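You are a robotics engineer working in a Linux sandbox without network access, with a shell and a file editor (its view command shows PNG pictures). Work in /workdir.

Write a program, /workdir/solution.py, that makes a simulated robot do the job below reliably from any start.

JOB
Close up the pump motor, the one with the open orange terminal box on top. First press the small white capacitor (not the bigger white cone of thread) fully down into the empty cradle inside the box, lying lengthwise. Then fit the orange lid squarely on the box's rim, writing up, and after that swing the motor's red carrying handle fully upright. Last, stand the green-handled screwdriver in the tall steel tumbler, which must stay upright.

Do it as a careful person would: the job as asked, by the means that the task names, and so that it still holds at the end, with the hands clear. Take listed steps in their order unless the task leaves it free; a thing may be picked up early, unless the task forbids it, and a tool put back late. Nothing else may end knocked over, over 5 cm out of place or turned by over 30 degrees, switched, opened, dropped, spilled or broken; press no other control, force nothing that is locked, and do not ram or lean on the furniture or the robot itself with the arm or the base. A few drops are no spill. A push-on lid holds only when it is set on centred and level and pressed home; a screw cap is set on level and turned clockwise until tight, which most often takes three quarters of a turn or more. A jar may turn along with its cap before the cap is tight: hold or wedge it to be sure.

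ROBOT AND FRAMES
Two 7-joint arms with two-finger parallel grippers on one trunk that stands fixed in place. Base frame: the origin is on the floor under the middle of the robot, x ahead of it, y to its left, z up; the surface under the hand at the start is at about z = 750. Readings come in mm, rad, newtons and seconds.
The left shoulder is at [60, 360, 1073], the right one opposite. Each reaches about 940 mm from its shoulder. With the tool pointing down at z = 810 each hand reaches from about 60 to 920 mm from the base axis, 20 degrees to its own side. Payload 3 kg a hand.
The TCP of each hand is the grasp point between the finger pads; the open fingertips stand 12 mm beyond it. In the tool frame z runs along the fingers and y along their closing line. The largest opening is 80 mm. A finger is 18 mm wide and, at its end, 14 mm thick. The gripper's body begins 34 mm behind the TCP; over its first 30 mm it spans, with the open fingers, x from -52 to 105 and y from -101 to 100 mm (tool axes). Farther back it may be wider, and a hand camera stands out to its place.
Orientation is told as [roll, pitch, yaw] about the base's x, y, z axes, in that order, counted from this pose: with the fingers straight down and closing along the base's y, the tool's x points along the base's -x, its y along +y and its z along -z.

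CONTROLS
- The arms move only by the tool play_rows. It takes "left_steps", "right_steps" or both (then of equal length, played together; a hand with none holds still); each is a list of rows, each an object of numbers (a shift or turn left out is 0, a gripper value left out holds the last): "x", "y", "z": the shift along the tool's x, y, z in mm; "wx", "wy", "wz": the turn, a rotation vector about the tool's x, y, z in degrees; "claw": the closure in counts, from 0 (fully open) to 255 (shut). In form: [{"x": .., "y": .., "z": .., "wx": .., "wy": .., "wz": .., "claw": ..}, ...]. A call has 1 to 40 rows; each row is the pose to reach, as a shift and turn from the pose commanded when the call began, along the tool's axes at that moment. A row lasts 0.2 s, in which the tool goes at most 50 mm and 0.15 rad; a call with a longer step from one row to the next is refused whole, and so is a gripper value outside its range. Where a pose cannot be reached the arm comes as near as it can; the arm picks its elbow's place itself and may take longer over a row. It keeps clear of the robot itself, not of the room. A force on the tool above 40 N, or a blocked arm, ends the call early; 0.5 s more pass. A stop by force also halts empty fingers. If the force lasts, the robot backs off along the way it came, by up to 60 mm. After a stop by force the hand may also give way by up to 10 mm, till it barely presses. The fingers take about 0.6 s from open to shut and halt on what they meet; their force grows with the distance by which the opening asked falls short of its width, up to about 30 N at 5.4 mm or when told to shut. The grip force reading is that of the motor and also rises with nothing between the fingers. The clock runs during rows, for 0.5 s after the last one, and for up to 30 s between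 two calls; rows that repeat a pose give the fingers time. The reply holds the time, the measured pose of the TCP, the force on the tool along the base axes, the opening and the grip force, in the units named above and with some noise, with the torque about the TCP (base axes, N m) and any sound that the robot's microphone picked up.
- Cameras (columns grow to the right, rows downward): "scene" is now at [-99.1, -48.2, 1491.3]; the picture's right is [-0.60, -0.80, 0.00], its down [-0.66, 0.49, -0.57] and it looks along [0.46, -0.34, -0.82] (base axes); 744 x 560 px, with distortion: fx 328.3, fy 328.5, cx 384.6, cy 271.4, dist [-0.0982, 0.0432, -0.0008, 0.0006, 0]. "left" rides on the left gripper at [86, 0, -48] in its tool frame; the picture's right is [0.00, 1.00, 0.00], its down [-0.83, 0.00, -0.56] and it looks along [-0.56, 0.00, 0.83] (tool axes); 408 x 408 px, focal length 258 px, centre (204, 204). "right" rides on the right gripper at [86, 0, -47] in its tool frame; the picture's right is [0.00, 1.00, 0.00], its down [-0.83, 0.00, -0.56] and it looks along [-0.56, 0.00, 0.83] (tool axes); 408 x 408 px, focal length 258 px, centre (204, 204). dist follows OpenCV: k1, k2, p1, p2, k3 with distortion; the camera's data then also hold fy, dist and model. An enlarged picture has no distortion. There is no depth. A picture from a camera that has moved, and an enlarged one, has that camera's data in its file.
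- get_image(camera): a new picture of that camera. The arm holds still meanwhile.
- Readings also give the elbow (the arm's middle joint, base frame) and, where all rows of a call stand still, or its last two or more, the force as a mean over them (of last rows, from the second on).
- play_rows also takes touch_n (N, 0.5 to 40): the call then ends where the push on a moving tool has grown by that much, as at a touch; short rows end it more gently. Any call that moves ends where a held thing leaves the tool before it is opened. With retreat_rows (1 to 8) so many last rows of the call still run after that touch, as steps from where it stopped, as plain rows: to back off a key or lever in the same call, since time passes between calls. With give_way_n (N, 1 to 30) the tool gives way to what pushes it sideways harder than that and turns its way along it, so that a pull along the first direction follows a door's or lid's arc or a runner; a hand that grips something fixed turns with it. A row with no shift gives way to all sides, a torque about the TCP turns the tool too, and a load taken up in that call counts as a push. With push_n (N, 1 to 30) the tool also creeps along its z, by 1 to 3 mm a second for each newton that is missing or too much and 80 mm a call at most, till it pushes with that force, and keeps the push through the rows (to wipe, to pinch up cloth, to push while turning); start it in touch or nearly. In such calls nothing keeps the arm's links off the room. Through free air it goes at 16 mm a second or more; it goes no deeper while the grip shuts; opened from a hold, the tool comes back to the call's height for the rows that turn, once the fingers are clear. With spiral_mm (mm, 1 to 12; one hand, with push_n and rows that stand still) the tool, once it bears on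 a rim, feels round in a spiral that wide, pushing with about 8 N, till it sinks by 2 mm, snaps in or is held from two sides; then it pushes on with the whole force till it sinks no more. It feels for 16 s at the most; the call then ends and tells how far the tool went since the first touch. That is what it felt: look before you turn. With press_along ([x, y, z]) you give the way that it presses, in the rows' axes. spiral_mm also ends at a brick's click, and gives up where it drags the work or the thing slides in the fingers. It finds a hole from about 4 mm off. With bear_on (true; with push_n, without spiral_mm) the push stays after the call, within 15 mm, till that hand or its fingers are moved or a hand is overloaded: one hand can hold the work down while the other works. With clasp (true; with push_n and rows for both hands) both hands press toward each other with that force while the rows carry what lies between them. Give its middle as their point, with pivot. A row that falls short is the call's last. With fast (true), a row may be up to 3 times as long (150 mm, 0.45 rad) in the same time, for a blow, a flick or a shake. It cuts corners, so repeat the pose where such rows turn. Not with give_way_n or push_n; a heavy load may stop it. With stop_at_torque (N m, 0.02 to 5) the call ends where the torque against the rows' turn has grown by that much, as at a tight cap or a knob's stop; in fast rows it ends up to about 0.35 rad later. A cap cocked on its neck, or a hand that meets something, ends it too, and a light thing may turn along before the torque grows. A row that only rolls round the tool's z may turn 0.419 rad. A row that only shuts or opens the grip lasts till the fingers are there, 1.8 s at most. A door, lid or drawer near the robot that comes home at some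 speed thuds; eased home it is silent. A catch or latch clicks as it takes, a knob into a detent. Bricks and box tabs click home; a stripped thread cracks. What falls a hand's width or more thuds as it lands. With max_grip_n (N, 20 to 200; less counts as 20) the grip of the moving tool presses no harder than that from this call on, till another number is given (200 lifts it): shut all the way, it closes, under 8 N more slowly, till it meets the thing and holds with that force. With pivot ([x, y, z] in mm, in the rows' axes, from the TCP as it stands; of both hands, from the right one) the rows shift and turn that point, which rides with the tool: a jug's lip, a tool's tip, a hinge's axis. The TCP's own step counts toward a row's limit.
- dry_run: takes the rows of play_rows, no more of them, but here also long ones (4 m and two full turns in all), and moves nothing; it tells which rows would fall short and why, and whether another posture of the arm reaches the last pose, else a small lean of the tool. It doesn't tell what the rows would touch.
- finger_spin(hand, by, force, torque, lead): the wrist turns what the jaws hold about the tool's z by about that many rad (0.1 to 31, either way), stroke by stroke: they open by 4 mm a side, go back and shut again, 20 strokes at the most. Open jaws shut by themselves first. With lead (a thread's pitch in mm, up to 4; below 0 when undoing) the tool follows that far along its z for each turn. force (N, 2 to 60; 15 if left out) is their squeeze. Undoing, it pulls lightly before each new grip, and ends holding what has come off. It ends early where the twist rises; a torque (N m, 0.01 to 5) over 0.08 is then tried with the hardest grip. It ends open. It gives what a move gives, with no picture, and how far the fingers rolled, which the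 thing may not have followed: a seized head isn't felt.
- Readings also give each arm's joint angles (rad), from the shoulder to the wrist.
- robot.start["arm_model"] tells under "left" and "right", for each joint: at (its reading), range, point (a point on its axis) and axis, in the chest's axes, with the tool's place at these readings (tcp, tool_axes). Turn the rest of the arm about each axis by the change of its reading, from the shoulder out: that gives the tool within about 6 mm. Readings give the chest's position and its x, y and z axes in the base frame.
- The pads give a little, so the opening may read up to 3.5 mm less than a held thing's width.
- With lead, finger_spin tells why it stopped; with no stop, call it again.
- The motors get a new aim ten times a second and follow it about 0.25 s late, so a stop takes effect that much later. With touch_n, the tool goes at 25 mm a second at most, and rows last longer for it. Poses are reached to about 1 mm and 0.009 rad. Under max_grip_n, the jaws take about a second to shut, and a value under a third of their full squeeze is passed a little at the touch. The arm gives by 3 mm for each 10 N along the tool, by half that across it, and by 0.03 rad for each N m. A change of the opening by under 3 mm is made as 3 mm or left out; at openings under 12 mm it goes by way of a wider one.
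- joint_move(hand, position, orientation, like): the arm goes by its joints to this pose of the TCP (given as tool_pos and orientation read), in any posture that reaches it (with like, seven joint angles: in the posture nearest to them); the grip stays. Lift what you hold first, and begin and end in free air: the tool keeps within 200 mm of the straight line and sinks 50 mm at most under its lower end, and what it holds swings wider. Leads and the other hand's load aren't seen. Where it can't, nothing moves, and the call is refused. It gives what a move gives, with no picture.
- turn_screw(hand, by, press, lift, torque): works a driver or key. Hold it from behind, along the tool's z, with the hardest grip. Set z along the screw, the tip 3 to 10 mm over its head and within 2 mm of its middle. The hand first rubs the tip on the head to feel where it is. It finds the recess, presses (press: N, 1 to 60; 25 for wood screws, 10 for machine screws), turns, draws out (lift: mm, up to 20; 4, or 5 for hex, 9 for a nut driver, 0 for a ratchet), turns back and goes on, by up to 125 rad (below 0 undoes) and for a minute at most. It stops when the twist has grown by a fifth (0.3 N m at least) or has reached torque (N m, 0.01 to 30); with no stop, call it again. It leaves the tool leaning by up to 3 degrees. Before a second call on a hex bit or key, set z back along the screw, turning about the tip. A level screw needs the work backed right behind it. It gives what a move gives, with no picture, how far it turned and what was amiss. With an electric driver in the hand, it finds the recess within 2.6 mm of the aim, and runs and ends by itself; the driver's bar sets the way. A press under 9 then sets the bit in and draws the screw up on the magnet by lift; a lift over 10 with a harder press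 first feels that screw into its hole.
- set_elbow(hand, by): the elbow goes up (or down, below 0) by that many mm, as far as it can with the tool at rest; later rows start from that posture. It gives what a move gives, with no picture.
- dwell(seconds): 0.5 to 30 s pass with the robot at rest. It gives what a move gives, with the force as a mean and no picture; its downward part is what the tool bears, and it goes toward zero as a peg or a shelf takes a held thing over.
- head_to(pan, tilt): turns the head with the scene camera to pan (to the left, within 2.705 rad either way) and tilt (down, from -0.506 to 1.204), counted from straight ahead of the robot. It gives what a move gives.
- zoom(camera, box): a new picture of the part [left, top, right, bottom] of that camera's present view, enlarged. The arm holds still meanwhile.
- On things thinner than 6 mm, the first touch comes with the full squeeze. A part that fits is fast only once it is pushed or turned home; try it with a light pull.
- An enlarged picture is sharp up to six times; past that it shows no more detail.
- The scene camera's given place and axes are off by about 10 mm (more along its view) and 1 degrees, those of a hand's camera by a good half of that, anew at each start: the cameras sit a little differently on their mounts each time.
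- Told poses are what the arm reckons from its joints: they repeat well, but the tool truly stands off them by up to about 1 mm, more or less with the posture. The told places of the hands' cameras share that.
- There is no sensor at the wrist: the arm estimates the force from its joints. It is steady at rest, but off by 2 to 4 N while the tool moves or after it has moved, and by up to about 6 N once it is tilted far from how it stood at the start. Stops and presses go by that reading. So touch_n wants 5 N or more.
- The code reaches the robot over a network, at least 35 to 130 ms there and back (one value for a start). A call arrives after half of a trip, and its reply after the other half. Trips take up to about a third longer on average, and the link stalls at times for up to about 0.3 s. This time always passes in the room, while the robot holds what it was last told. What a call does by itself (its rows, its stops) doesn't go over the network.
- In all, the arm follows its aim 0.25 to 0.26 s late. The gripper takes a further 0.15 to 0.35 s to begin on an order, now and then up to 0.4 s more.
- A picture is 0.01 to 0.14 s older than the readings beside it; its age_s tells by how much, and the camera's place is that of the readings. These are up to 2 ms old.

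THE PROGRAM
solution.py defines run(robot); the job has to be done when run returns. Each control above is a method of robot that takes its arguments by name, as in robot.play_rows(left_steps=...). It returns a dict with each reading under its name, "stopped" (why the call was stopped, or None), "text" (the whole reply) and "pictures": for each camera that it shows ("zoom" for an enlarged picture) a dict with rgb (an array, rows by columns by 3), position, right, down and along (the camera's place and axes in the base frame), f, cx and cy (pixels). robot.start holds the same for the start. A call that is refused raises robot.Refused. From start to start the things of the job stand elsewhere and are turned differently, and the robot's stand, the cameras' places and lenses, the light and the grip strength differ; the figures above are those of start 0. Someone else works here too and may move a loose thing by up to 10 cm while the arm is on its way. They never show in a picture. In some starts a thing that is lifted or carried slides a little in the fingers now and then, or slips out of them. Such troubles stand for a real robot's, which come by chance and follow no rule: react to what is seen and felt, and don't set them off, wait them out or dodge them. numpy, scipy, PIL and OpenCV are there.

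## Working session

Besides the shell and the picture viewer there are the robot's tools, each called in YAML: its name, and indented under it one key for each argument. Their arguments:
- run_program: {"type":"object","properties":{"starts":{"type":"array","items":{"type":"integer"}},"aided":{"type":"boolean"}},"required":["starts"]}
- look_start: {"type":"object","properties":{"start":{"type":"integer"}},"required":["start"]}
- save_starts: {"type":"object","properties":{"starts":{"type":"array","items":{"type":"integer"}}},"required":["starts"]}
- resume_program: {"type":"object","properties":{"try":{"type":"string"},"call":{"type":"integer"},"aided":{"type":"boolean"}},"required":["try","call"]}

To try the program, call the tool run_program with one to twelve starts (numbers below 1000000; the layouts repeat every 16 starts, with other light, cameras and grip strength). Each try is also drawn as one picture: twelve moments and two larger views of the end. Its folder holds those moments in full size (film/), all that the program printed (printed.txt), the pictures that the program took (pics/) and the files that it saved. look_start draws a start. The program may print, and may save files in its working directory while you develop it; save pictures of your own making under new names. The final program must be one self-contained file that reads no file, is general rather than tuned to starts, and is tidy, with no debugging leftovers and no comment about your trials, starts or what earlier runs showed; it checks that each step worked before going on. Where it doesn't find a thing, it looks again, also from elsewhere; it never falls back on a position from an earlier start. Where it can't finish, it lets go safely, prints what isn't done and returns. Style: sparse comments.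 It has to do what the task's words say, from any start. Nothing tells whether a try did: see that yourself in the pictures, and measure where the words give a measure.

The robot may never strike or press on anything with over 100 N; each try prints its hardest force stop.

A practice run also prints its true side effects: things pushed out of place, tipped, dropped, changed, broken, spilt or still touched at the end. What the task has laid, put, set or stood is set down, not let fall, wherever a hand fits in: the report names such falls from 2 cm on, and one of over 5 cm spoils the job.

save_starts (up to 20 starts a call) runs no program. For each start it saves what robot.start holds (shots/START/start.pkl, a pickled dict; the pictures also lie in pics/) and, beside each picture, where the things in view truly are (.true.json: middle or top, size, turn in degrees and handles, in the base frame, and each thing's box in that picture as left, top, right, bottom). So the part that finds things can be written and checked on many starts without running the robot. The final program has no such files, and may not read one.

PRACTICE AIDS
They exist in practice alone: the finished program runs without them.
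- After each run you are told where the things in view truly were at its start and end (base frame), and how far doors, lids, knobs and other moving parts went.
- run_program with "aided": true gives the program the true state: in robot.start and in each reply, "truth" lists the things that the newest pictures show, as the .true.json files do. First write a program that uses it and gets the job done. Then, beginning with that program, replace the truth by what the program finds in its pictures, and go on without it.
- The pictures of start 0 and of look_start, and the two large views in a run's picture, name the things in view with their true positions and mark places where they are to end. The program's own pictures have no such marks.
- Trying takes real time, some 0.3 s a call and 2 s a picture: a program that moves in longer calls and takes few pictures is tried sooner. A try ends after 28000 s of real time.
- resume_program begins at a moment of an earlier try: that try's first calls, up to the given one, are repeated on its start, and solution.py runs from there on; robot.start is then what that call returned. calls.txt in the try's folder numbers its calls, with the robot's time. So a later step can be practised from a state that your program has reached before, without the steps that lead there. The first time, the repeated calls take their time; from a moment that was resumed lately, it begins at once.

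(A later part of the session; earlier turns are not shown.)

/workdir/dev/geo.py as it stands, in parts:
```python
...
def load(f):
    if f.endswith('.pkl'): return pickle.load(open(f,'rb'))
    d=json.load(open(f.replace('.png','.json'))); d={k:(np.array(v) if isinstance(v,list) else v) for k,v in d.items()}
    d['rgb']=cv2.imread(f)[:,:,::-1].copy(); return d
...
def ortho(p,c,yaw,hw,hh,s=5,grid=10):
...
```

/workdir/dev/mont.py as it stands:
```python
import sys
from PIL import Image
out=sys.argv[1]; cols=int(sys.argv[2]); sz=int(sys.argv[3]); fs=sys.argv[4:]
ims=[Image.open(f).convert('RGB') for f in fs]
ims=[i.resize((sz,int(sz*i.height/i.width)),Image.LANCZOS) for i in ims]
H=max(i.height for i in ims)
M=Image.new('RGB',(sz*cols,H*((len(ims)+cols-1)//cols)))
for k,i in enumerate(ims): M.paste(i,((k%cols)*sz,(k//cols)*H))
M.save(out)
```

View /workdir/pics/v.png

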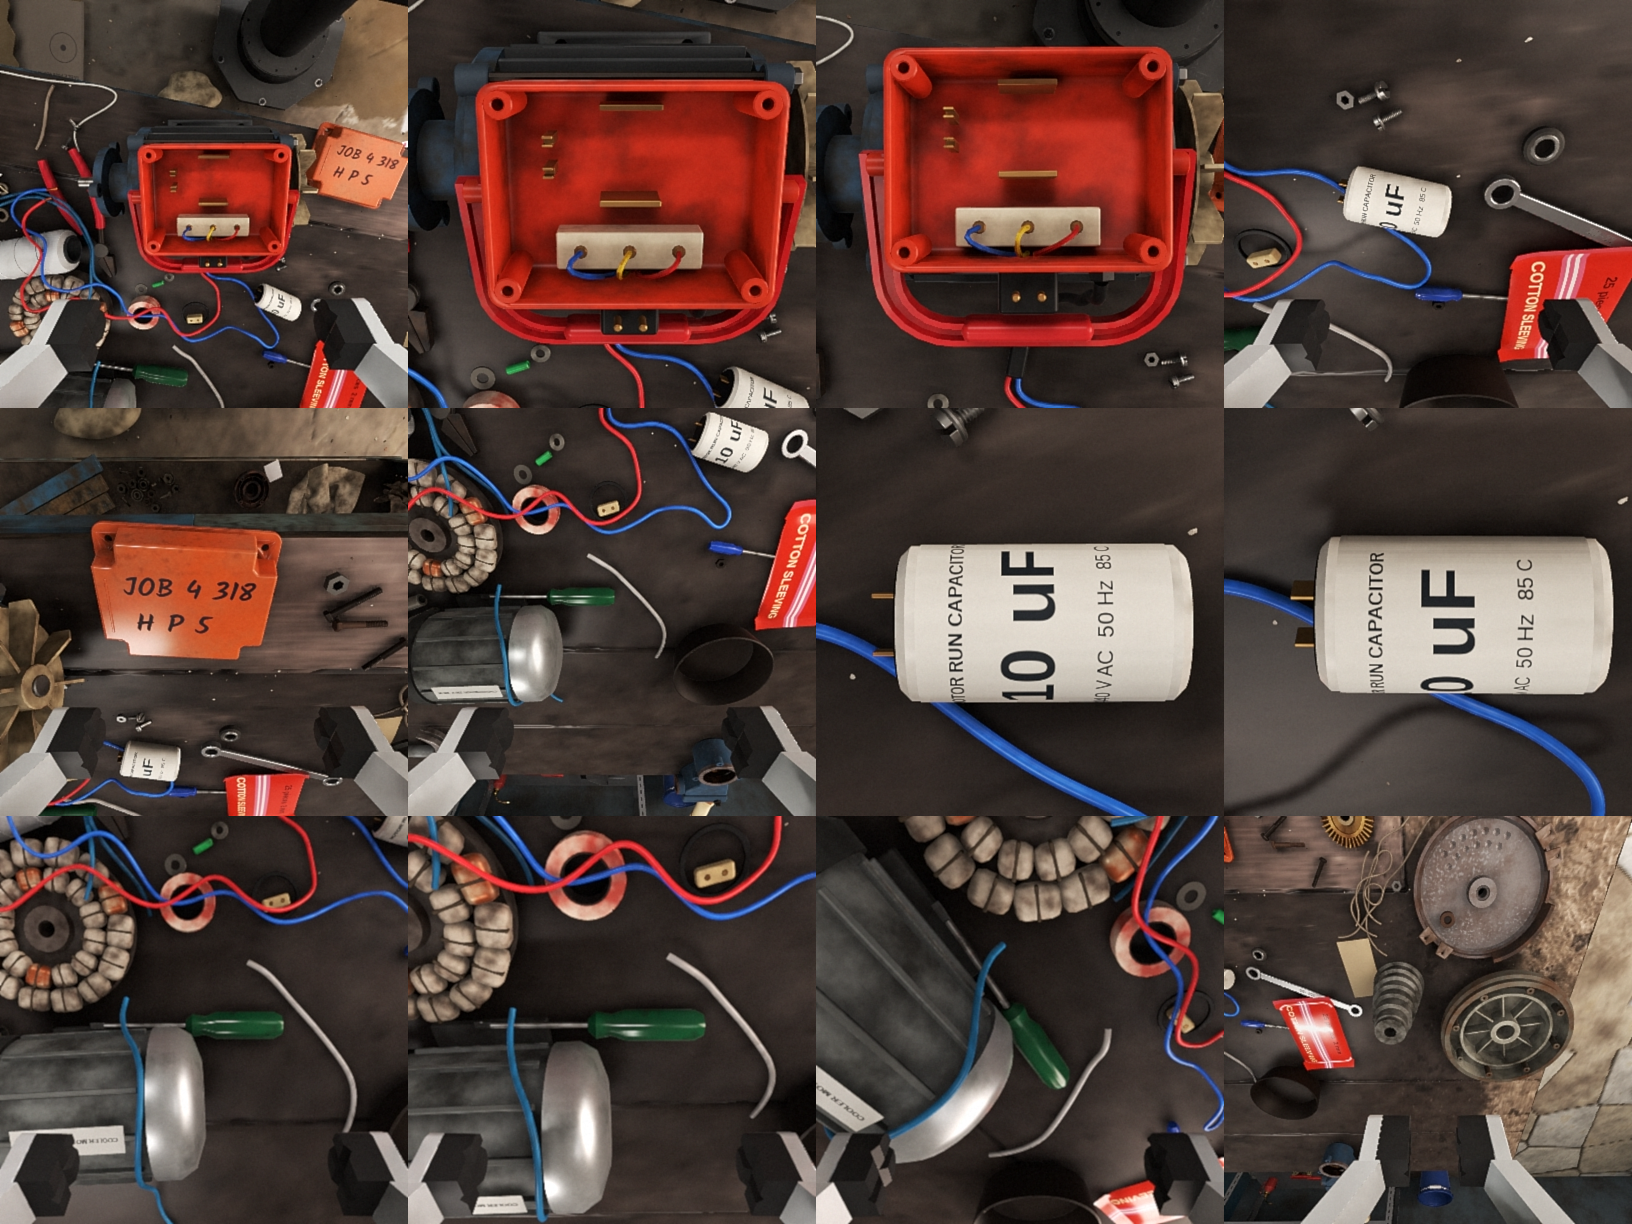

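View /workdir/pics/w.png

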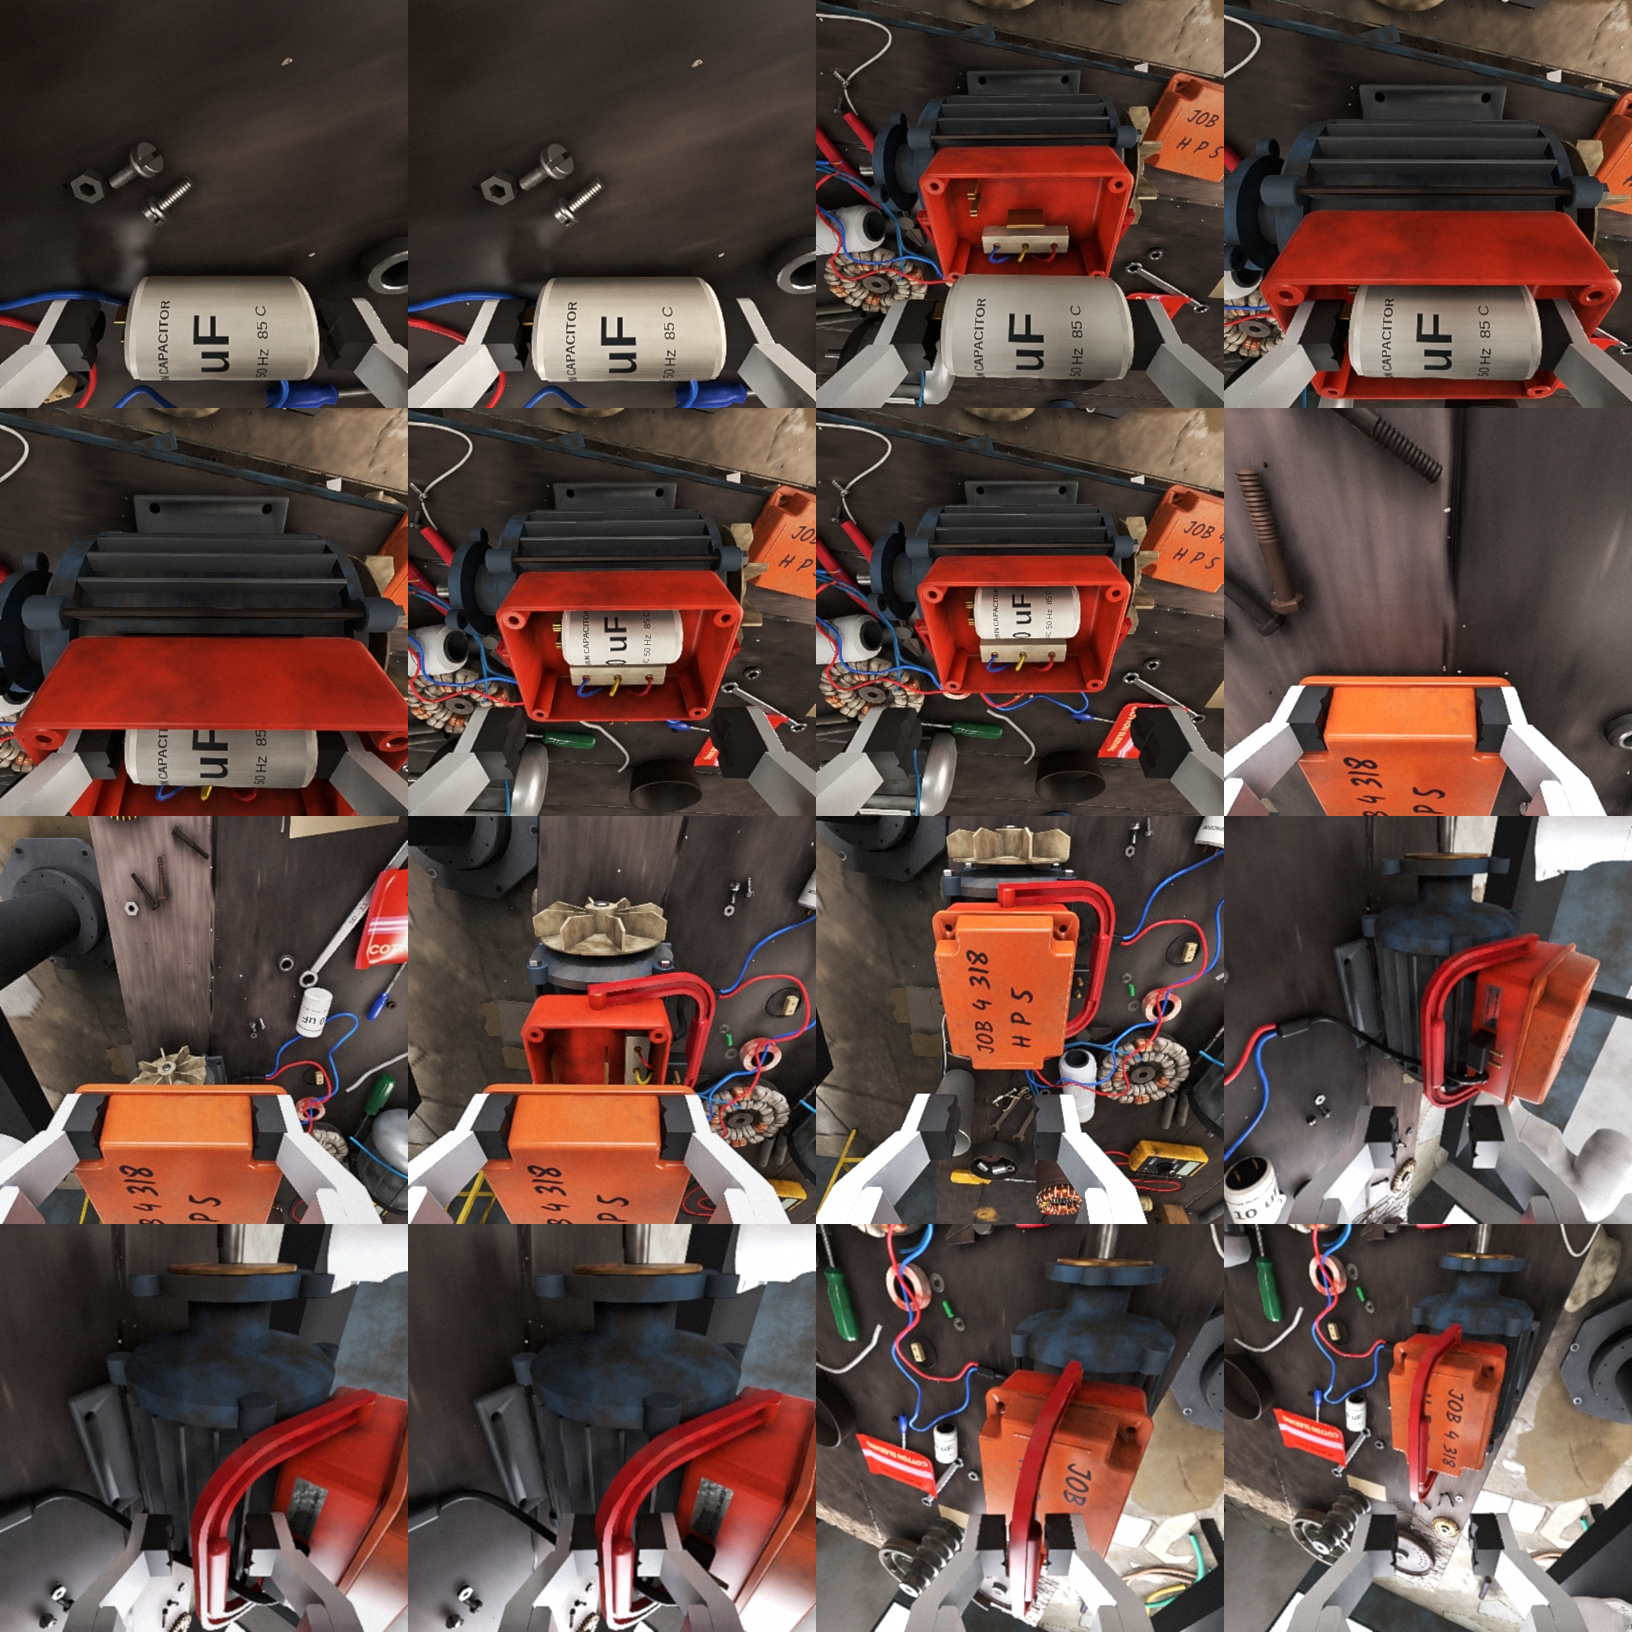

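```bash
cd /workdir; python - <<'E'
import pickle,numpy as np
d=pickle.load(open('shots/3/start.pkl','rb'))
for h in('left','right'):
    m=d['arm_model'][h]
    for k,v in m.items(): print(h,k,np.round(v,3).tolist())
print([k for k in d])
E
grep -h "joint\|\[.*, .*, .*, .*, .*, .*, .*\]" runs/00[2-6]*/printed.txt | awk '{print}' | sed -E 's/ +/ /g' | cut -c1-220 | head -24
python - <<'E'
import sys; sys.path.insert(0,'/workdir/dev')
from geo import *
p=load('/workdir/runs/002_start0/a_box0.pkl')
a=ortho(p,[429,-179,812],-79.2,190,120,3,20)
p=load('/workdir/runs/005_start0/c6.pkl')
b=ortho(p,[429,-179,812],-79.2,190,120,3,20)
cv2.imwrite('/workdir/pics/v.png',np.vstack([a,b]))
E
```

```text
left at [0.338, -0.213, 0.119, 1.995, 0.025, 1.358, 0.449]
left range [[-2.862, 2.862], [-1.728, 1.728], [-2.862, 2.862], [0.105, 3.037], [-2.862, 2.862], [-0.576, 3.124], [-3.648, 2.077]]
left point [[60.0, 360.0, 0.0], [60.0, 360.0, 0.0], [-3.2, 382.2, 308.8], [69.1, 346.4, 326.2], [422.0, 174.0, 325.8], [422.0, 174.0, 325.8], [501.3, 135.9, 218.8]]
left axis [[0.0, 0.0, -1.0], [0.332, 0.943, 0.0], [0.2, -0.07, -0.977], [0.439, 0.898, 0.025], [-0.881, 0.424, 0.211], [0.434, 0.901, 0.0], [-0.0, -0.0, 1.0]]
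<class 'list'> [{'name': 'new capacitor', 'centre': [585.0, -54.0, 766.0], 'size': [64.0, 31.0, 31.0], 'yaw': -105.0, 'tilt': 0, 'foot_top_z': [750.0, 781.0]}, {'name': 'capacitor cradle', 'top': [415.0, -182.0, 869.0], 
right move [ 445 -520 1150] -> [ 445.1 -519.9 1149.6] angerr 0.18 None [0.4, 0.7, 0.6] 79.9 [-0.283, -0.447, -0.096, 2.321, -0.042, 1.267, -0.358]
left move [ 449. -179. 1012.] -> [ 448.4 -179.9 1012.9] angerr 0.21 None [-2.0, 0.5, -3.0] 79.9 [0.714, 0.522, 0.192, 1.484, 0.215, 1.316, 1.011]
left_joint angles: [0.714, 0.522, 0.192, 1.484, 0.215, 1.316, 1.011]
right_joint angles: [-0.283, -0.449, -0.094, 2.323, -0.044, 1.267, -0.354]
left joints allow a turn about the tool's z of: [5.236, -1.047]
chest axes: [[1.0, 0.0, 0.0002], [0.0, 1.0, -0.0002], [-0.0002, 0.0002, 1.0]]
dict_keys(['stopped', 'text', 'time', 'left_tool_pos', 'left_orientation', 'left_force', 'left_ft_torque', 'left_opening', 'left_grip_force', 'left_joint angles', 'left_elbow', 'right_tool_pos', 'right_orientation', 'rig
{'position': array([ 385.8, -192.7, 1086.5]), 'right': array([-1.918e-01, 9.814e-01, -8.000e-04]), 'down': array([0.9504, 0.186 , 0.2492]), 'along': array([ 0.2447, 0.047 , -0.9685]), 'f': 526.9, 'cx': 204.0, 'cy': 204.0
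left move [ 489. -169. 1012.] -> [ 489.7 -167.8 1010.9] angerr 0.25 None [-1.8, 2.5, -2.4] 79.9 [0.602, 0.726, 0.223, 1.182, 0.34, 1.592, 0.932]
left move [ 429. -179. 972.] -> [ 428.5 -179.6 972.3] angerr 0.21 None [1.3, 1.5, -1.5] 79.9 [0.869, 0.414, 0.115, 1.765, -0.054, 0.963, 1.199]
left move [ 429. -119. 972.] -> [ 429.7 -118.9 972.3] angerr 0.32 None [-1.5, -0.7, -0.7] 79.9 [0.628, 0.288, 0.304, 1.969, -0.112, 0.901, -0.236]
left move [ 385 20 1000] -> [ 385. 20.3 1000.4] angerr 0.16 None [-0.8, 0.5, -1.7] 79.9 [0.576, -0.141, 0.229, 2.424, 0.042, 0.857, 0.778]
left move [385 10 860] -> [384.1 9.3 859.6] angerr 0.31 None [-1.5, -0.2, 0.4] 79.9 [0.581, 0.188, 0.232, 2.475, -0.094, 0.489, 0.89]
left move [ 385 10 1000] -> [ 385.5 11.5 1000. ] angerr 0.54 None [-1.1, 0.5, -2.3] 79.9 [0.562, -0.124, 0.255, 2.405, 0.051, 0.853, 0.787]
left move [ 585 -30 1000] -> [ 584.9 -31. 1001.4] angerr 0.20 None [-1.7, -0.2, 0.7] 79.9 [0.531, 0.387, 0.126, 1.726, -0.059, 1.033, 0.679]
left move [585 -30 850] -> [584.9 -30.8 849.8] angerr 0.45 None [-0.3, 1.3, -0.5] 79.9 [0.543, 0.609, 0.106, 1.799, -0.096, 0.738, 0.695]
left move [ 585 -30 1000] -> [585.4 -28.4 999.5] angerr 0.35 None [-0.7, 1.2, -2.4] 79.9 [0.52, 0.384, 0.131, 1.735, -0.051, 1.025, 0.67]
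left move [ 700 -200 1000] -> [ 667.7 -151.9 999.4] angerr 0.27 None [-1.2, -0.2, -1.7] 79.9 [0.663, 1.094, 0.115, 0.534, -0.098, 1.517, 0.723]
left move [ 720 -220 900] -> [ 668. -152.7 997.1] angerr 0.27 None [-1.4, -0.9, -1.4] 79.9 [0.674, 1.101, 0.084, 0.527, -0.072, 1.517, 0.717]
left move [ 600 100 1100] -> [ 599.2 100.5 1099.4] angerr 0.29 None [0.7, 2.0, -1.5] 79.9 [0.408, 0.131, 0.044, 1.829, -0.009, 1.178, 0.456]
right move [ 445 -520 1150] -> [ 444.7 -520.1 1149.8] angerr 0.21 None [-0.2, -0.3, 1.8] 80.2 [-0.099, -0.466, -0.253, 2.325, -0.115, 1.271, -0.293]
left move [540. 187.9 875. ] -> [539.6 188. 874.3] angerr 0.22 None [0.7, 1.3, 1.4] 80.2 [0.202, 0.497, 0.103, 1.874, 0.087, 1.356, 0.197]
left move [448.1 194.3 873.4] -> [447.7 195.1 873.8] angerr 0.45 None [0.2, -0.5, 2.4] 80.2 [0.276, -0.002, 0.094, 2.766, -0.304, 0.199, 0.592]Traceback (most recent call last):
  File "<stdin>", line 5, in <module>
    return _wrapfunc(a, 'round', decimals=decimals, out=out)
    return _wrapit(obj, method, *args, **kwds)
    result = getattr(arr, method)(*args, **kwds)
numpy._core._exceptions._UFuncOutputCastingError: Cannot cast ufunc 'multiply' output from dtype('float64') to dtype('bool') with casting rule 'same_kind'
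```

View /workdir/pics/v.png

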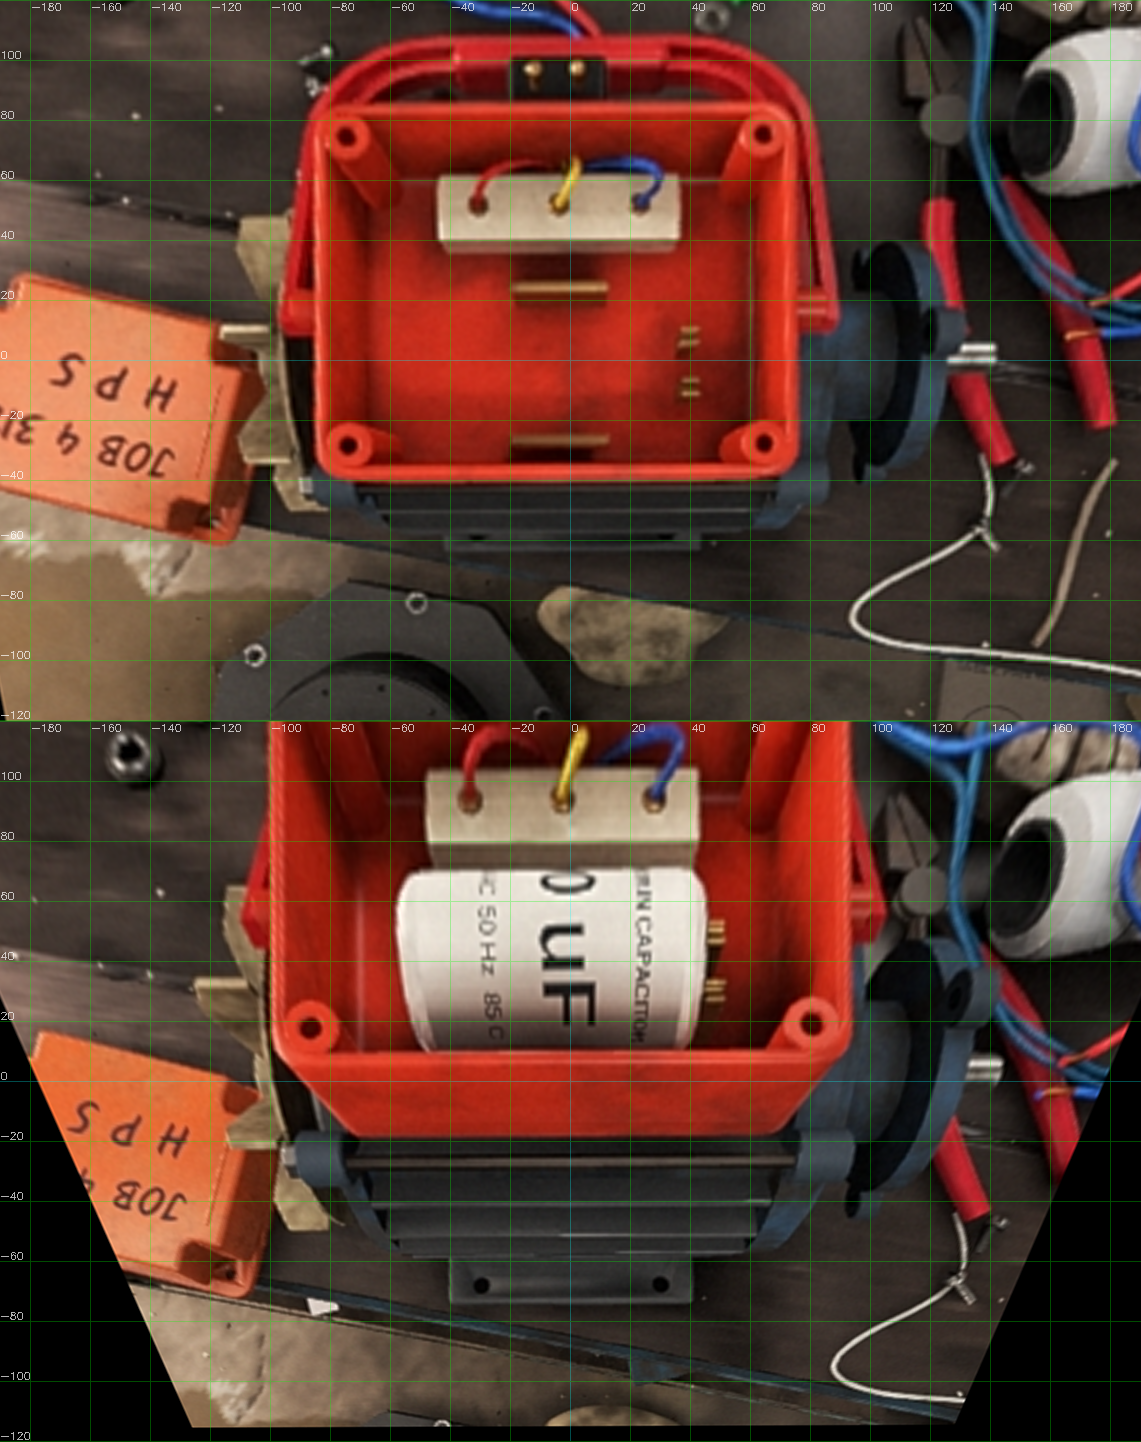

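```bash
cd /workdir; python - <<'E'
import pickle,numpy as np
d=pickle.load(open('shots/3/start.pkl','rb'))
print({k:v for k,v in d['arm_model']['left'].items() if k not in('at','range','point','axis')}); print(list(d['arm_model']), [k for k in d])
E
mkdir -p src; cat > src/p1_core.py <<'E'
"""Close up the pump motor: capacitor, lid, handle; then stand the screwdriver in the tumbler."""
import itertools
import math

import cv2
import numpy as np
from scipy.optimize import least_squares
from scipy.spatial.transform import Rotation

TABLE = 750.0
RIM = TABLE + 152
CRUISE = RIM + 105
EX, EY, UP = np.eye(3)
DOWN = np.diag([-1.0, 1.0, -1.0])
CAMERA_AT = np.array([86.0, 0.0, -48.0])
CAMERA_ALONG = np.array([-0.5623, 0.0, 0.827])
CAMERA_TILT = 34.2


class Failed(Exception):
    pass


class Dropped(Failed):
    pass


# ---------------------------------------------------------------- geometry

def norm(v):
    return float(np.linalg.norm(v))


def unit(v):
    return v / norm(v)


def cross_matrix(a):
    return np.array([[0, -a[2], a[1]], [a[2], 0, -a[0]], [-a[1], a[0], 0]])


def from_rotvec(w):
    angle = norm(w)
    if angle < 1e-9:
        return np.eye(3)
    k = cross_matrix(w / angle)
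    return np.eye(3) + math.sin(angle) * k + (1 - math.cos(angle)) * k @ k


def to_rotvec(R):
    v = np.array([R[2, 1] - R[1, 2], R[0, 2] - R[2, 0], R[1, 0] - R[0, 1]]) / 2
    sine, cosine = norm(v), (np.trace(R) - 1) / 2
    if sine < 1e-4:
        return v if cosine > 0 else Rotation.from_matrix(R).as_rotvec()
    return v * math.atan2(sine, cosine) / sine


def turn(axis, degrees):
    return from_rotvec(math.radians(degrees) * np.asarray(axis, float))


def heading(degrees):
    return turn(UP, degrees)[:, 0]


def bearing(v):
    return math.degrees(math.atan2(v[1], v[0]))


def wrap(degrees, period=360):
    return (degrees + period / 2) % period - period / 2


def tool(yaw, pitch=0.0, roll=0.0):
    """Tool axes. The camera sits opposite the heading; a positive pitch points the fingers toward it."""
    return turn(UP, yaw) @ turn(EX, roll) @ turn(EY, pitch) @ DOWN


def swing_twist(R):
    axis = np.cross(-UP, R[:, 2])
    swing = axis * math.atan2(norm(axis), -R[2, 2]) / max(norm(axis), 1e-9)
    return swing, bearing(-from_rotvec(-swing) @ R[:, 0])


def densify(start, poses, step, angle=0.12):
    path = []
    for (p0, R0), (p1, R1) in zip([start] + poses, poses):
        w = to_rotvec(R0.T @ R1)
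        n = max(1, math.ceil(max(norm(p1 - p0) / step, norm(w) / angle)))
        path += [(p0 + (p1 - p0) * i / n, R0 @ from_rotvec(w * i / n)) for i in range(1, n + 1)]
    return path


def lattice(xs, ys, zs):
    return np.array(list(itertools.product(xs, ys, zs)), float)


HAND = np.vstack([lattice([-22, 0, 22], np.linspace(-100, 100, 15), [-34]),
                  lattice([-32, 32], np.linspace(-100, 100, 15), [-60, -95]),
                  lattice([-52], [-25, 0, 25], [-45, -70]),
                  lattice([45, 65, 85, 105], [-22, 0, 22], [-34, -64])])


def hand_points(p, R):
    return p + HAND @ R.T


def block_gap(points, low, high):
    d = np.maximum(np.array(low) - points, points - np.array(high))
    return np.linalg.norm(np.maximum(d, 0), axis=1) + np.minimum(d.max(1), 0)


def drum_gap(points, axis, centre, radius, low, high):
    across = np.linalg.norm(np.delete(points, axis, 1) - centre, axis=1)
    return block_gap(np.c_[across, points[:, axis]], [-1e3, low], [radius, high])


# ---------------------------------------------------------------- arms

class Chain:
    """Kinematics of one arm."""

    def __init__(self, start, side):
        model, chest = start['arm_model'][side], np.array(start['chest position'])
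        self.zero = np.array(model['at'])
        self.low, self.high = np.array(model['range']).T + [[0.1], [-0.1]]
        self.low[3], self.low[5] = 0.56, -0.3
        self.points = np.array(model['point']) + chest
        self.axes = np.array([unit(np.array(a)) for a in model['axis']])
        self.tcp = np.array(model['tcp']) + chest
        self.R = Rotation.from_matrix(np.array(model['tool_axes']).T).as_matrix()

    def forward(self, q):
        R, t = np.eye(3), np.zeros(3)
        points, axes = np.empty((7, 3)), np.empty((7, 3))
        for i in range(7):
            points[i], axes[i] = R @ self.points[i] + t, R @ self.axes[i]
            R = R @ from_rotvec(self.axes[i] * (q[i] - self.zero[i]))
            t = points[i] - R @ self.points[i]
        return R @ self.tcp + t, R @ self.R, points, axes

    def inverse(self, p, R, q, rounds=25):
        for _ in range(rounds):
            x, Q, points, axes = self.forward(q)
            error = np.r_[(p - x) / 300, to_rotvec(R @ Q.T)]
            size = norm(error)
            if size < 2e-3:
                return q
            error *= min(1, 0.4 / size)
            J = np.vstack([np.cross(axes, x - points).T / 300, axes.T])
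            for _ in range(2):
                step = J.T @ np.linalg.solve(J @ J.T + (2e-4 + 0.02 * min(size, 0.4)) * np.eye(6), error)
                out = (q + step < self.low) | (q + step > self.high)
                if not out.any():
                    break
                part = np.where(out, np.clip(q + step, self.low, self.high) - q, 0)
                error, q = error - J @ part, q + part
                J[:, out] = 0
            q = np.clip(q + step, self.low, self.high)
        return None

    def follow(self, q, start, poses):
        """The joint angles at the end of a path, or None where the arm can't follow it."""
        for p, R in densify(start, poses, 70, 0.3):
            new = self.inverse(p, R, q)
            if new is None or np.abs(new - q).max() > 0.9:
                return None
            q = new
        return q

    def links(self, q):
        """Centres of balls, 62 mm in radius, that cover forearm and wrist."""
        p, R, points, _ = self.forward(q)
        forearm = np.linspace(points[3], points[4], 7)
        return np.vstack([forearm, points[6] - 40 * R[:, 2], points[6] + 50 * R[:, 2]])


class Arm:
    def __init__(self, robot, side, state):
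        self.robot, self.side, self.state = robot, side, state
        self.chain = Chain(robot.start, side)
        self.shoulder = self.chain.points[0]
        self.aim = self.pose
        self.doubt = np.diag([0.3] * 3 + [1e-5] * 3)
        self.load = None
        self.mount = None

    def reading(self, name):
        return np.array(self.state[f'{self.side}_{name}'], float)

    @property
    def pose(self):
        return self.reading('tool_pos'), Rotation.from_euler('xyz', self.reading('orientation')).as_matrix() @ DOWN

    @property
    def joints(self):
        return self.reading('joint angles')

    @property
    def opening(self):
        return float(self.reading('opening'))

    def rows(self, path):
        p0, R0 = self.aim
        return [dict(zip(('x', 'y', 'z', 'wx', 'wy', 'wz'),
                         map(float, np.r_[R0.T @ (p - p0), np.degrees(to_rotvec(R0.T @ R))]))) for p, R in path]

    def track(self, path, stopped, yielding):
        """Rows count from the commanded pose, which is not reported: filter it from the readings."""
        p, R = self.pose
        start, self.aim = self.aim, path[-1]
        noise = np.diag([0.4] * 3 + [2e-5] * 3)
        if stopped:
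            self.aim = min(densify(start, path, 0.3, 0.002),
                           key=lambda a: norm(a[0] - p) + 60 * norm(to_rotvec(a[1].T @ R)))
        F = np.eye(6)
        F[:3, 3:] = -cross_matrix(self.aim[0] - start[0])
        self.doubt = F @ self.doubt @ F.T + noise * (1.0 if stopped or yielding else 0.02)
        miss = np.r_[p - self.aim[0], to_rotvec(R @ self.aim[1].T)]
        if yielding or norm(miss[:3]) > 5 or norm(miss[3:]) > 0.04:
            self.aim, self.doubt = (p, R), noise * 4
        elif norm(self.reading('force')) < 7:
            gain = self.doubt @ np.linalg.inv(self.doubt + noise)
            change = gain @ miss
            self.aim = self.aim[0] + change[:3], from_rotvec(change[3:]) @ self.aim[1]
            self.doubt = self.doubt - gain @ self.doubt

    def play(self, poses, step=35, angle=0.12, width=None, **options):
        """Go through the poses on straight lines. True if a touch or a force ended the move."""
        path = densify(self.aim, poses, step, angle)
        while path:
            count = min(len(path), 40)
            while norm(to_rotvec(self.aim[1].T @ path[count - 1][1])) > 2.6:
                count -= 1
            part, path = path[:count], path[count:]
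            rows = self.rows(part)
            if width is not None:
                rows = [dict(row, claw=int(np.clip(round(255 * (1 - width / 80)), 0, 255))) for row in rows]
            reply = self.robot.play_rows(**{f'{self.side}_steps': rows}, **options)
            self.state.update(reply)
            self.track(part, reply['stopped'], 'push_n' in options)
            if self.load and self.opening < self.load - 6:
                self.load = None
                raise Dropped('it slipped out of the fingers')
            if reply['stopped']:
                return True
        return False

    def move(self, p, R=None, **options):
        return self.play([(np.array(p, float), self.aim[1] if R is None else R)], **options)

    def shift(self, by, **options):
        return self.move(self.aim[0] + by, **options)

    def feel(self, p, R=None, touch=6, step=3):
        return self.move(p, R, step=step, touch_n=touch)

    def set_width(self, width):
        self.load = None
        self.move(self.aim[0], width=width)

    def routes(self, start, goal, hang=0):
        """Ways from pose to pose above everything on the bench, with the wrist turning either way."""
        def raised(p, R):
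            lowest = min(hand_points(p, R)[:, 2].min(), p[2] - 15 - hang)
            return p + UP * max(0, CRUISE - 15 - lowest), R

        (p0, R0), (p1, R1) = raised(*start), raised(*goal)
        (s0, yaw0), (s1, yaw1) = swing_twist(R0), swing_twist(R1)
        short = wrap(yaw1 - yaw0)
        for twist in (short, short - math.copysign(360, short)):
            n = 1 + int(max(abs(twist) / 35, norm(s1 - s0) / 0.4))
            middle = [raised(p0 + (p1 - p0) * t, from_rotvec(s0 + (s1 - s0) * t) @ tool(yaw0 + twist * t))
                      for t in np.arange(1, n) / n]
            yield [(p0, R0)] + middle + [(p1, R1), goal]

    def plan(self, legs, hang=0):
        """The route to the first leg and each leg's last joint angles, or None if out of reach."""
        q, here, first, postures = self.joints, self.aim, None, []
        for leg in legs:
            for route in self.routes(here, leg[0], hang):
                end = self.chain.follow(q, here, route + leg[1:])
                if end is not None:
                    break
            else:
                return None
            q, here, first = end, leg[-1], first or route
            postures.append(q)
        return first, postures

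    def travel(self, p, R, hang=0, step=35, width=None):
        plan = self.plan([[(p, R)]], hang)
        if plan is None:
            raise Failed(f'the {self.side} arm finds no way')
        self.play(plan[0], step=step, width=width)
        if norm(self.pose[0] - p) > 2.5:
            self.move(p, R, step=10)
        if norm(self.pose[0] - p) > 4 or norm(to_rotvec(self.pose[1].T @ R)) > 0.04:
            raise Failed(f'the {self.side} arm falls short')

    def park(self):
        side = math.copysign(1, self.shoulder[1])
        p = np.array([330, 640 * side, CRUISE + 130])
        if norm(self.aim[0] - p) > 10:
            self.travel(p, tool(0), step=45)
E
cat > src/p2_motor.py <<'E'


# ---------------------------------------------------------------- the motor

HANDLE_PIVOT, HANDLE_RADIUS, HANDLE_FOLDED = 19.0, 80.0, 110.0


class Motor:
    """Frame at the middle of the box's rim: u toward the pump, v toward the terminal block and the handle."""

    def __init__(self, centre, yaw):
        self.place(centre, yaw)
        self.lid_on = False
        self.handle = HANDLE_FOLDED

    def place(self, centre, yaw):
        self.centre, self.yaw = np.array(centre, float), yaw
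        self.axes = turn(UP, yaw)
        self.u, self.v = self.axes[:, 0], self.axes[:, 1]

    def at(self, u, v, z=0.0):
        return self.centre + self.axes @ np.array([u, v, z], float)

    def bar(self, angle, u=0.0):
        a = math.radians(angle)
        return self.at(u, HANDLE_RADIUS * math.sin(a), HANDLE_RADIUS * math.cos(a) - HANDLE_PIVOT)

    def gap(self, points, handle=True):
        q = (points - self.centre) @ self.axes
        gaps = [drum_gap(q, 0, (0, -90), 68, -68, 68), drum_gap(q, 0, (0, -90), 57, -91, -60),
                drum_gap(q, 0, (0, -90), 46, 60, 140),
                block_gap(q, [-56, -44, -60], [56, 44, 24 if self.lid_on else 0]),
                block_gap(q, [-14, 40, -40], [14, 62, -3]), q[:, 2] + RIM - TABLE]
        if handle:
            swung = (q + HANDLE_PIVOT * UP) @ turn(EX, -self.handle)
            gaps.append(block_gap(swung, [-67, -8, -8], [67, 8, HANDLE_RADIUS + 6]))
        return float(np.min(gaps))
E
cat > dev/x1.py <<'E'

def T(r,name):
    for t in r.get('truth') or []:
        if t['name']==name: return t
import pickle,time
def run(robot):
    state=dict(robot.start); L=Arm(robot,'left',state); Rr=Arm(robot,'right',state)
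    def tr(name,cam='scene',save=None):
        r=robot.get_image(camera=cam); t=T(r,name)
        if save: p=r['pictures'][cam]; pickle.dump(dict(p,truth=r.get('truth')),open(save+'.pkl','wb')); cv2.imwrite(save+'.png',p['rgb'][:,:,::-1])
        return t
    def br(t): return t and [t.get(k) for k in('centre','yaw','tilt','foot_top_z','now') if k in t]
    m=Motor(T(state,'terminal box rim')['top'],-79.2)
    cap=T(state,'new capacitor'); lid=T(state,'terminal box lid')
    Rr.park(); L.park(); tr('x','scene','park')
    r=robot.dry_run(left_steps=L.rows([(np.array([600,200,1000.]),tool(0)),(np.array([950,0,1000.]),tool(0)),(np.array([500,0,1000.]),tool(100))])); print({k:v for k,v in r.items() if k in('text','stopped')},list(r))
    r=robot.dry_run(left_steps=L.rows([(np.array([600,200,1000.]),tool(0))])); print(r['text'])
    a=L
    C=np.array(cap['centre']); C[2]=771
    for flip in (0,180):
        R=tool(cap['yaw']+90+flip); Rp=tool(m.yaw+90+flip); P=m.at(0,-14.3,-11)
        t0=time.time(); pl=a.plan([[(C+60*UP,R),(C,R)],[(P+60*UP,Rp),(P,Rp)]]); print('plan',flip,pl and np.round(pl[1],2),time.time()-t0)
        if pl: break
    a.travel(C+60*UP,R); print(a.joints,np.round(a.pose[0]-C,1)); tr('x','left','cap0')
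    print(a.feel(C+0*UP),a.pose[0]); a.set_width(0); print('grip',a.opening); a.load=a.opening
    a.travel(P+60*UP,Rp); print(a.joints,br(tr('new capacitor','left','cap1')))
    a.move(P+25*UP); print(a.feel(P-6*UP,step=2),a.pose[0],br(tr('new capacitor','left','cap2')))
    a.feel(P-12*UP,step=1,touch=25); print('25N',a.pose[0],a.reading('force'),state['text'][:200],br(tr('new capacitor','left')))
    a.feel(P+10*UP,step=1,touch=6); print('pull',a.pose[0],a.reading('force'),state['stopped'],br(tr('new capacitor','left')))
    a.feel(P-6*UP,step=2); a.set_width(a.opening+7); a.move(P+45*UP); print(br(tr('new capacitor','left','cap3')))
    a.set_width(0); a.feel(P+10*UP,step=2,touch=8); print(a.pose[0]); a.feel(P+5*UP,step=1,touch=36); print('36N',a.pose[0],a.reading('force'),state['stopped'],br(tr('new capacitor','left')))
    a.move(P+80*UP); print(br(tr('new capacitor','left','cap4')))
    # lid twist
    C=np.array(lid['centre'],float); C[2]=777+12
    th=wrap(m.yaw-lid['yaw'],180); th=float(np.clip(th,-50,50)); print('twist',th)
    y0=m.yaw-th/2; P=C-12*m.u
    print('gap',m.gap(hand_points(P,tool(y0))),m.gap(hand_points(P-15*m.u,tool(y0+th))))
    a.travel(P+50*UP,tool(y0),width=44); tr('x','left','lid0')
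    print(a.feel(P-6*UP),a.pose[0])
    a.play([(a.aim[0]-12*m.u,tool(y0+th/4)),(a.aim[0]-15*m.u,tool(y0+th))],step=4,angle=0.05,push_n=10); print(state['text'][:300],a.pose[0],a.reading('force'))
    a.shift(60*UP); print(br(lid),br(tr('terminal box lid','left','lid1')))
E
cat src/p1_core.py src/p2_motor.py dev/x1.py > solution.py; python -c "import solution"
```

```text
{'slides': [False, False, False, False, False, False, False], 'tcp': [501.3, 135.9, 118.8], 'tool_axes': [[-1.0, -0.0003, -0.0001], [-0.0003, 1.0, 0.0004], [0.0001, 0.0004, -1.0]]}
['left', 'right'] ['stopped', 'text', 'time', 'left_tool_pos', 'left_orientation', 'left_force', 'left_ft_torque', 'left_opening', 'left_grip_force', 'left_joint angles', 'left_elbow', 'right_tool_pos', 'right_orientation', 'right_force', 'right_ft_torque', 'right_opening', 'right_grip_force', 'right_joint angles', 'right_elbow', 'chest position', 'chest axes', 'head pan, tilt', 'pictures', 'arm_model']
```

run_program:
  starts: [7]
  aided: true

```text
start 7: the program ran to its end; ended at 68 s after 36 calls; force stops 0; side effects: none; picture: runs/011_start7/film.png
truly, at the start (base frame, mm): new capacitor middle [608.0, -53.0, 766.0], turned 87.0 degrees; capacitor cradle top [465.0, -182.0, 869.0], turned -79.0 degrees; terminal box lid middle [484.0, 4.0, 763.0], turned -173.0 degrees; terminal box rim top [479.0, -179.0, 902.0], turned -79.0 degrees; carrying handle middle [536.0, -168.0, 862.0], turned to -110.0 degrees (shut -110.0, open 0.0); green screwdriver middle [800.0, -239.0, 760.0], turned -90.0 degrees; steel tumbler middle [439.0, -560.0, 808.0], turned -169.0 degrees; stepped coil former middle [663.0, 249.0, 817.0], turned -90.0 degrees; shaft seal middle [606.0, 33.0, 753.0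], turned -90.0 degrees; ring spanner middle [673.0, 91.0, 754.0], turned 65.0 degrees; casing bolt middle [496.0, 152.0, 753.0], turned -34.0 degrees; insulating paper scrap middle [635.0, 188.0, 751.0], its own corners [[583.0, 207.0, 750.0], [589.0, 157.0, 750.0], [686.0, 170.0, 750.0], [680.0, 219.0, 750.0]], 100% lying open; rusty casing bolt middle [464.0, 123.0, 753.0], turned 90.0 degrees; cotton string middle [529.0, 204.0, 752.0]; motor fan middle [466.0, -110.0, 812.0], turned to 0.0 degrees (shut 0.0, open 360.0); casing bolt middle [446.0, 111.0, 753.0], turned 124.0 degrees
truly, at the end (base frame, mm): new capacitor middle [466.0, -182.0, 886.0], turned -80.0 degrees; capacitor cradle top [465.0, -182.0, 869.0], turned -79.0 degrees; terminal box lid middle [474.0, 22.0, 763.0], turned 144.0 degrees; terminal box rim top [479.0, -179.0, 902.0], turned -79.0 degrees; carrying handle middle [536.0, -168.0, 862.0], turned to -110.0 degrees (shut -110.0, open 0.0); green screwdriver middle [800.0, -239.0, 760.0], turned -90.0 degrees; steel tumbler middle [439.0, -560.0, 808.0], turned -169.0 degrees; 13 mm steel nut middle [430.0, 95.0, 753.0], turned -90.0 degrees; casing bolt middle [446.0, 111.0, 753.0], turned 124.0 degrees; rusty casing bolt middle [464.0, 123.0, 753.0], turned 90.0 degrees; motor fan middle [466.0, -110.0, 812.0], turned to -0.0 degrees (shut 0.0, open 360.0); casing bolt middle [496.0, 152.0, 753.0], turned -34.0 degrees; lid screw middle [578.0, -61.0, 753.0], turned 62.0 degrees; lid screw middle [588.0, -54.0, 753.0], turned -119.0 degrees; 8 mm steel nut middle [580.0, -76.0, 752.0], turned -44.0 degrees; black motor cable middle [545.0, -144.0, 809.0]
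truly, parts that move: carrying handle turns from -110 (shut) to 0 (open) degrees: -110 at the start, -110 to -110 on the way, -110 at the end; motor fan turns from 0 (shut) to 360 (open) degrees: 0 at the start, 0 to 0 on the way, -0 at the end; pliers handle turns from 0 (shut) to 30 (open) degrees: -0 at the start, -0 to -0 on the way, -0 at the end
{'stopped': None, 'text': 'left hand would fall short: row 2, 3 (row 2: the arm is stretched; short by 167.0 mm and 0.0 rad; another posture of the arm reaches the last pose)'} ['stopped', 'text', 'left hand would fall short', 'truth', 'pictures']
every row is in reach
plan 0 [[ 0.85  0.86 -0.23  1.61  0.27  0.71 -2.71]
 [ 1.52  0.73 -0.7   1.67  0.56  0.95  0.79]] 0.0740666389465332
[ 0.84   0.74  -0.225  1.641  0.218  0.785 -2.679] [ 0.8  0.1 60.2]
False [607.5 -52.8 770.7]
grip 63.6
[ 1.501  0.625 -0.691  1.651  0.45   1.03   0.85 ] [[465.0, -182.0, 946.0], -79.0, 81, [928.0, 964.0]]
True [ 464.9 -182.   901.7] [[464.0, -182.0, 897.0], -79.0, 81, [879.0, 915.0]]
25N [ 465.5 -182.   900.6] [-0.9  1.1  3.3] time: 38.6
left_tool_pos: [465.5, -182.0, 900.6]
left_orientation: [-0.032, 0.0, 0.187]
left_force: [-0.9, 1.1, 3.3]
left_ft_torque: [-0.15, -0.17, -0.01]
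left_opening: 63.7
left_grip_force: 23.6
left [[465.0, -183.0, 896.0], -79.0, 81, [877.0, 915.0]]
pull [ 465.5 -182.1  900.6] [-0.3 -0.3  0.9] None [[465.0, -183.0, 896.0], -79.0, 81, [877.0, 915.0]]
[[466.0, -182.0, 886.0], -79.0, 83, [869.0, 903.0]]
[ 466.3 -181.5  914.3]
36N [ 464.8 -182.2  913.8] [-6.6  6.9 34.8] None [[467.0, -182.0, 886.0], -80.0, 90, [870.0, 901.0]]
[[466.0, -182.0, 886.0], -80.0, 90, [870.0, 901.0]]
twist -50.0
gap 28.557984951178668 57.128198840998124
True [481.5  15.5 789.7]
time: 66.7
left_tool_pos: [479.7, 29.8, 789.4]
left_orientation: [0.002, -0.003, -1.811]
left_force: [-1.3, -2.8, 8.2]
left_ft_torque: [0.38, -0.23, 0.15]
left_opening: 44.1
left_grip_force: 0.2
left_joint angles: [0.984, 0.499, -0.283, 2.25, 0.333, 0.428, -1.382]
left_elbow: [200.9, 189.1, 1313.0]
 [479.7  29.8 789.4] [-1.3 -2.8  8.2]
[[484.0, 4.0, 763.0], -173.0, 0, [750.0, 777.0]] [[474.0, 22.0, 763.0], 144.0, 0, [750.0, 777.0]]
```

```bash
cd /workdir; d=runs/011_start7; python dev/mont.py pics/v.png 4 408 $d/cap[0-4].png $d/lid?.png $d/park.png; python - <<'E'
import sys; sys.path.insert(0,'/workdir/dev')
from geo import *
out=[]
for n in ['a_box0z','a_box1z']:
    p=load('/workdir/runs/002_start0/%s.pkl'%n); print(p['position'])
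    out.append(cv2.resize(p['rgb'][80:210,100:230,::-1],None,fx=5,fy=5,interpolation=cv2.INTER_CUBIC))
cv2.imwrite('/workdir/pics/w.png',np.hstack(out))
E
```

```text
[ 385.8 -192.7 1086.5]
[ 446.8 -177.  1098.7]
```

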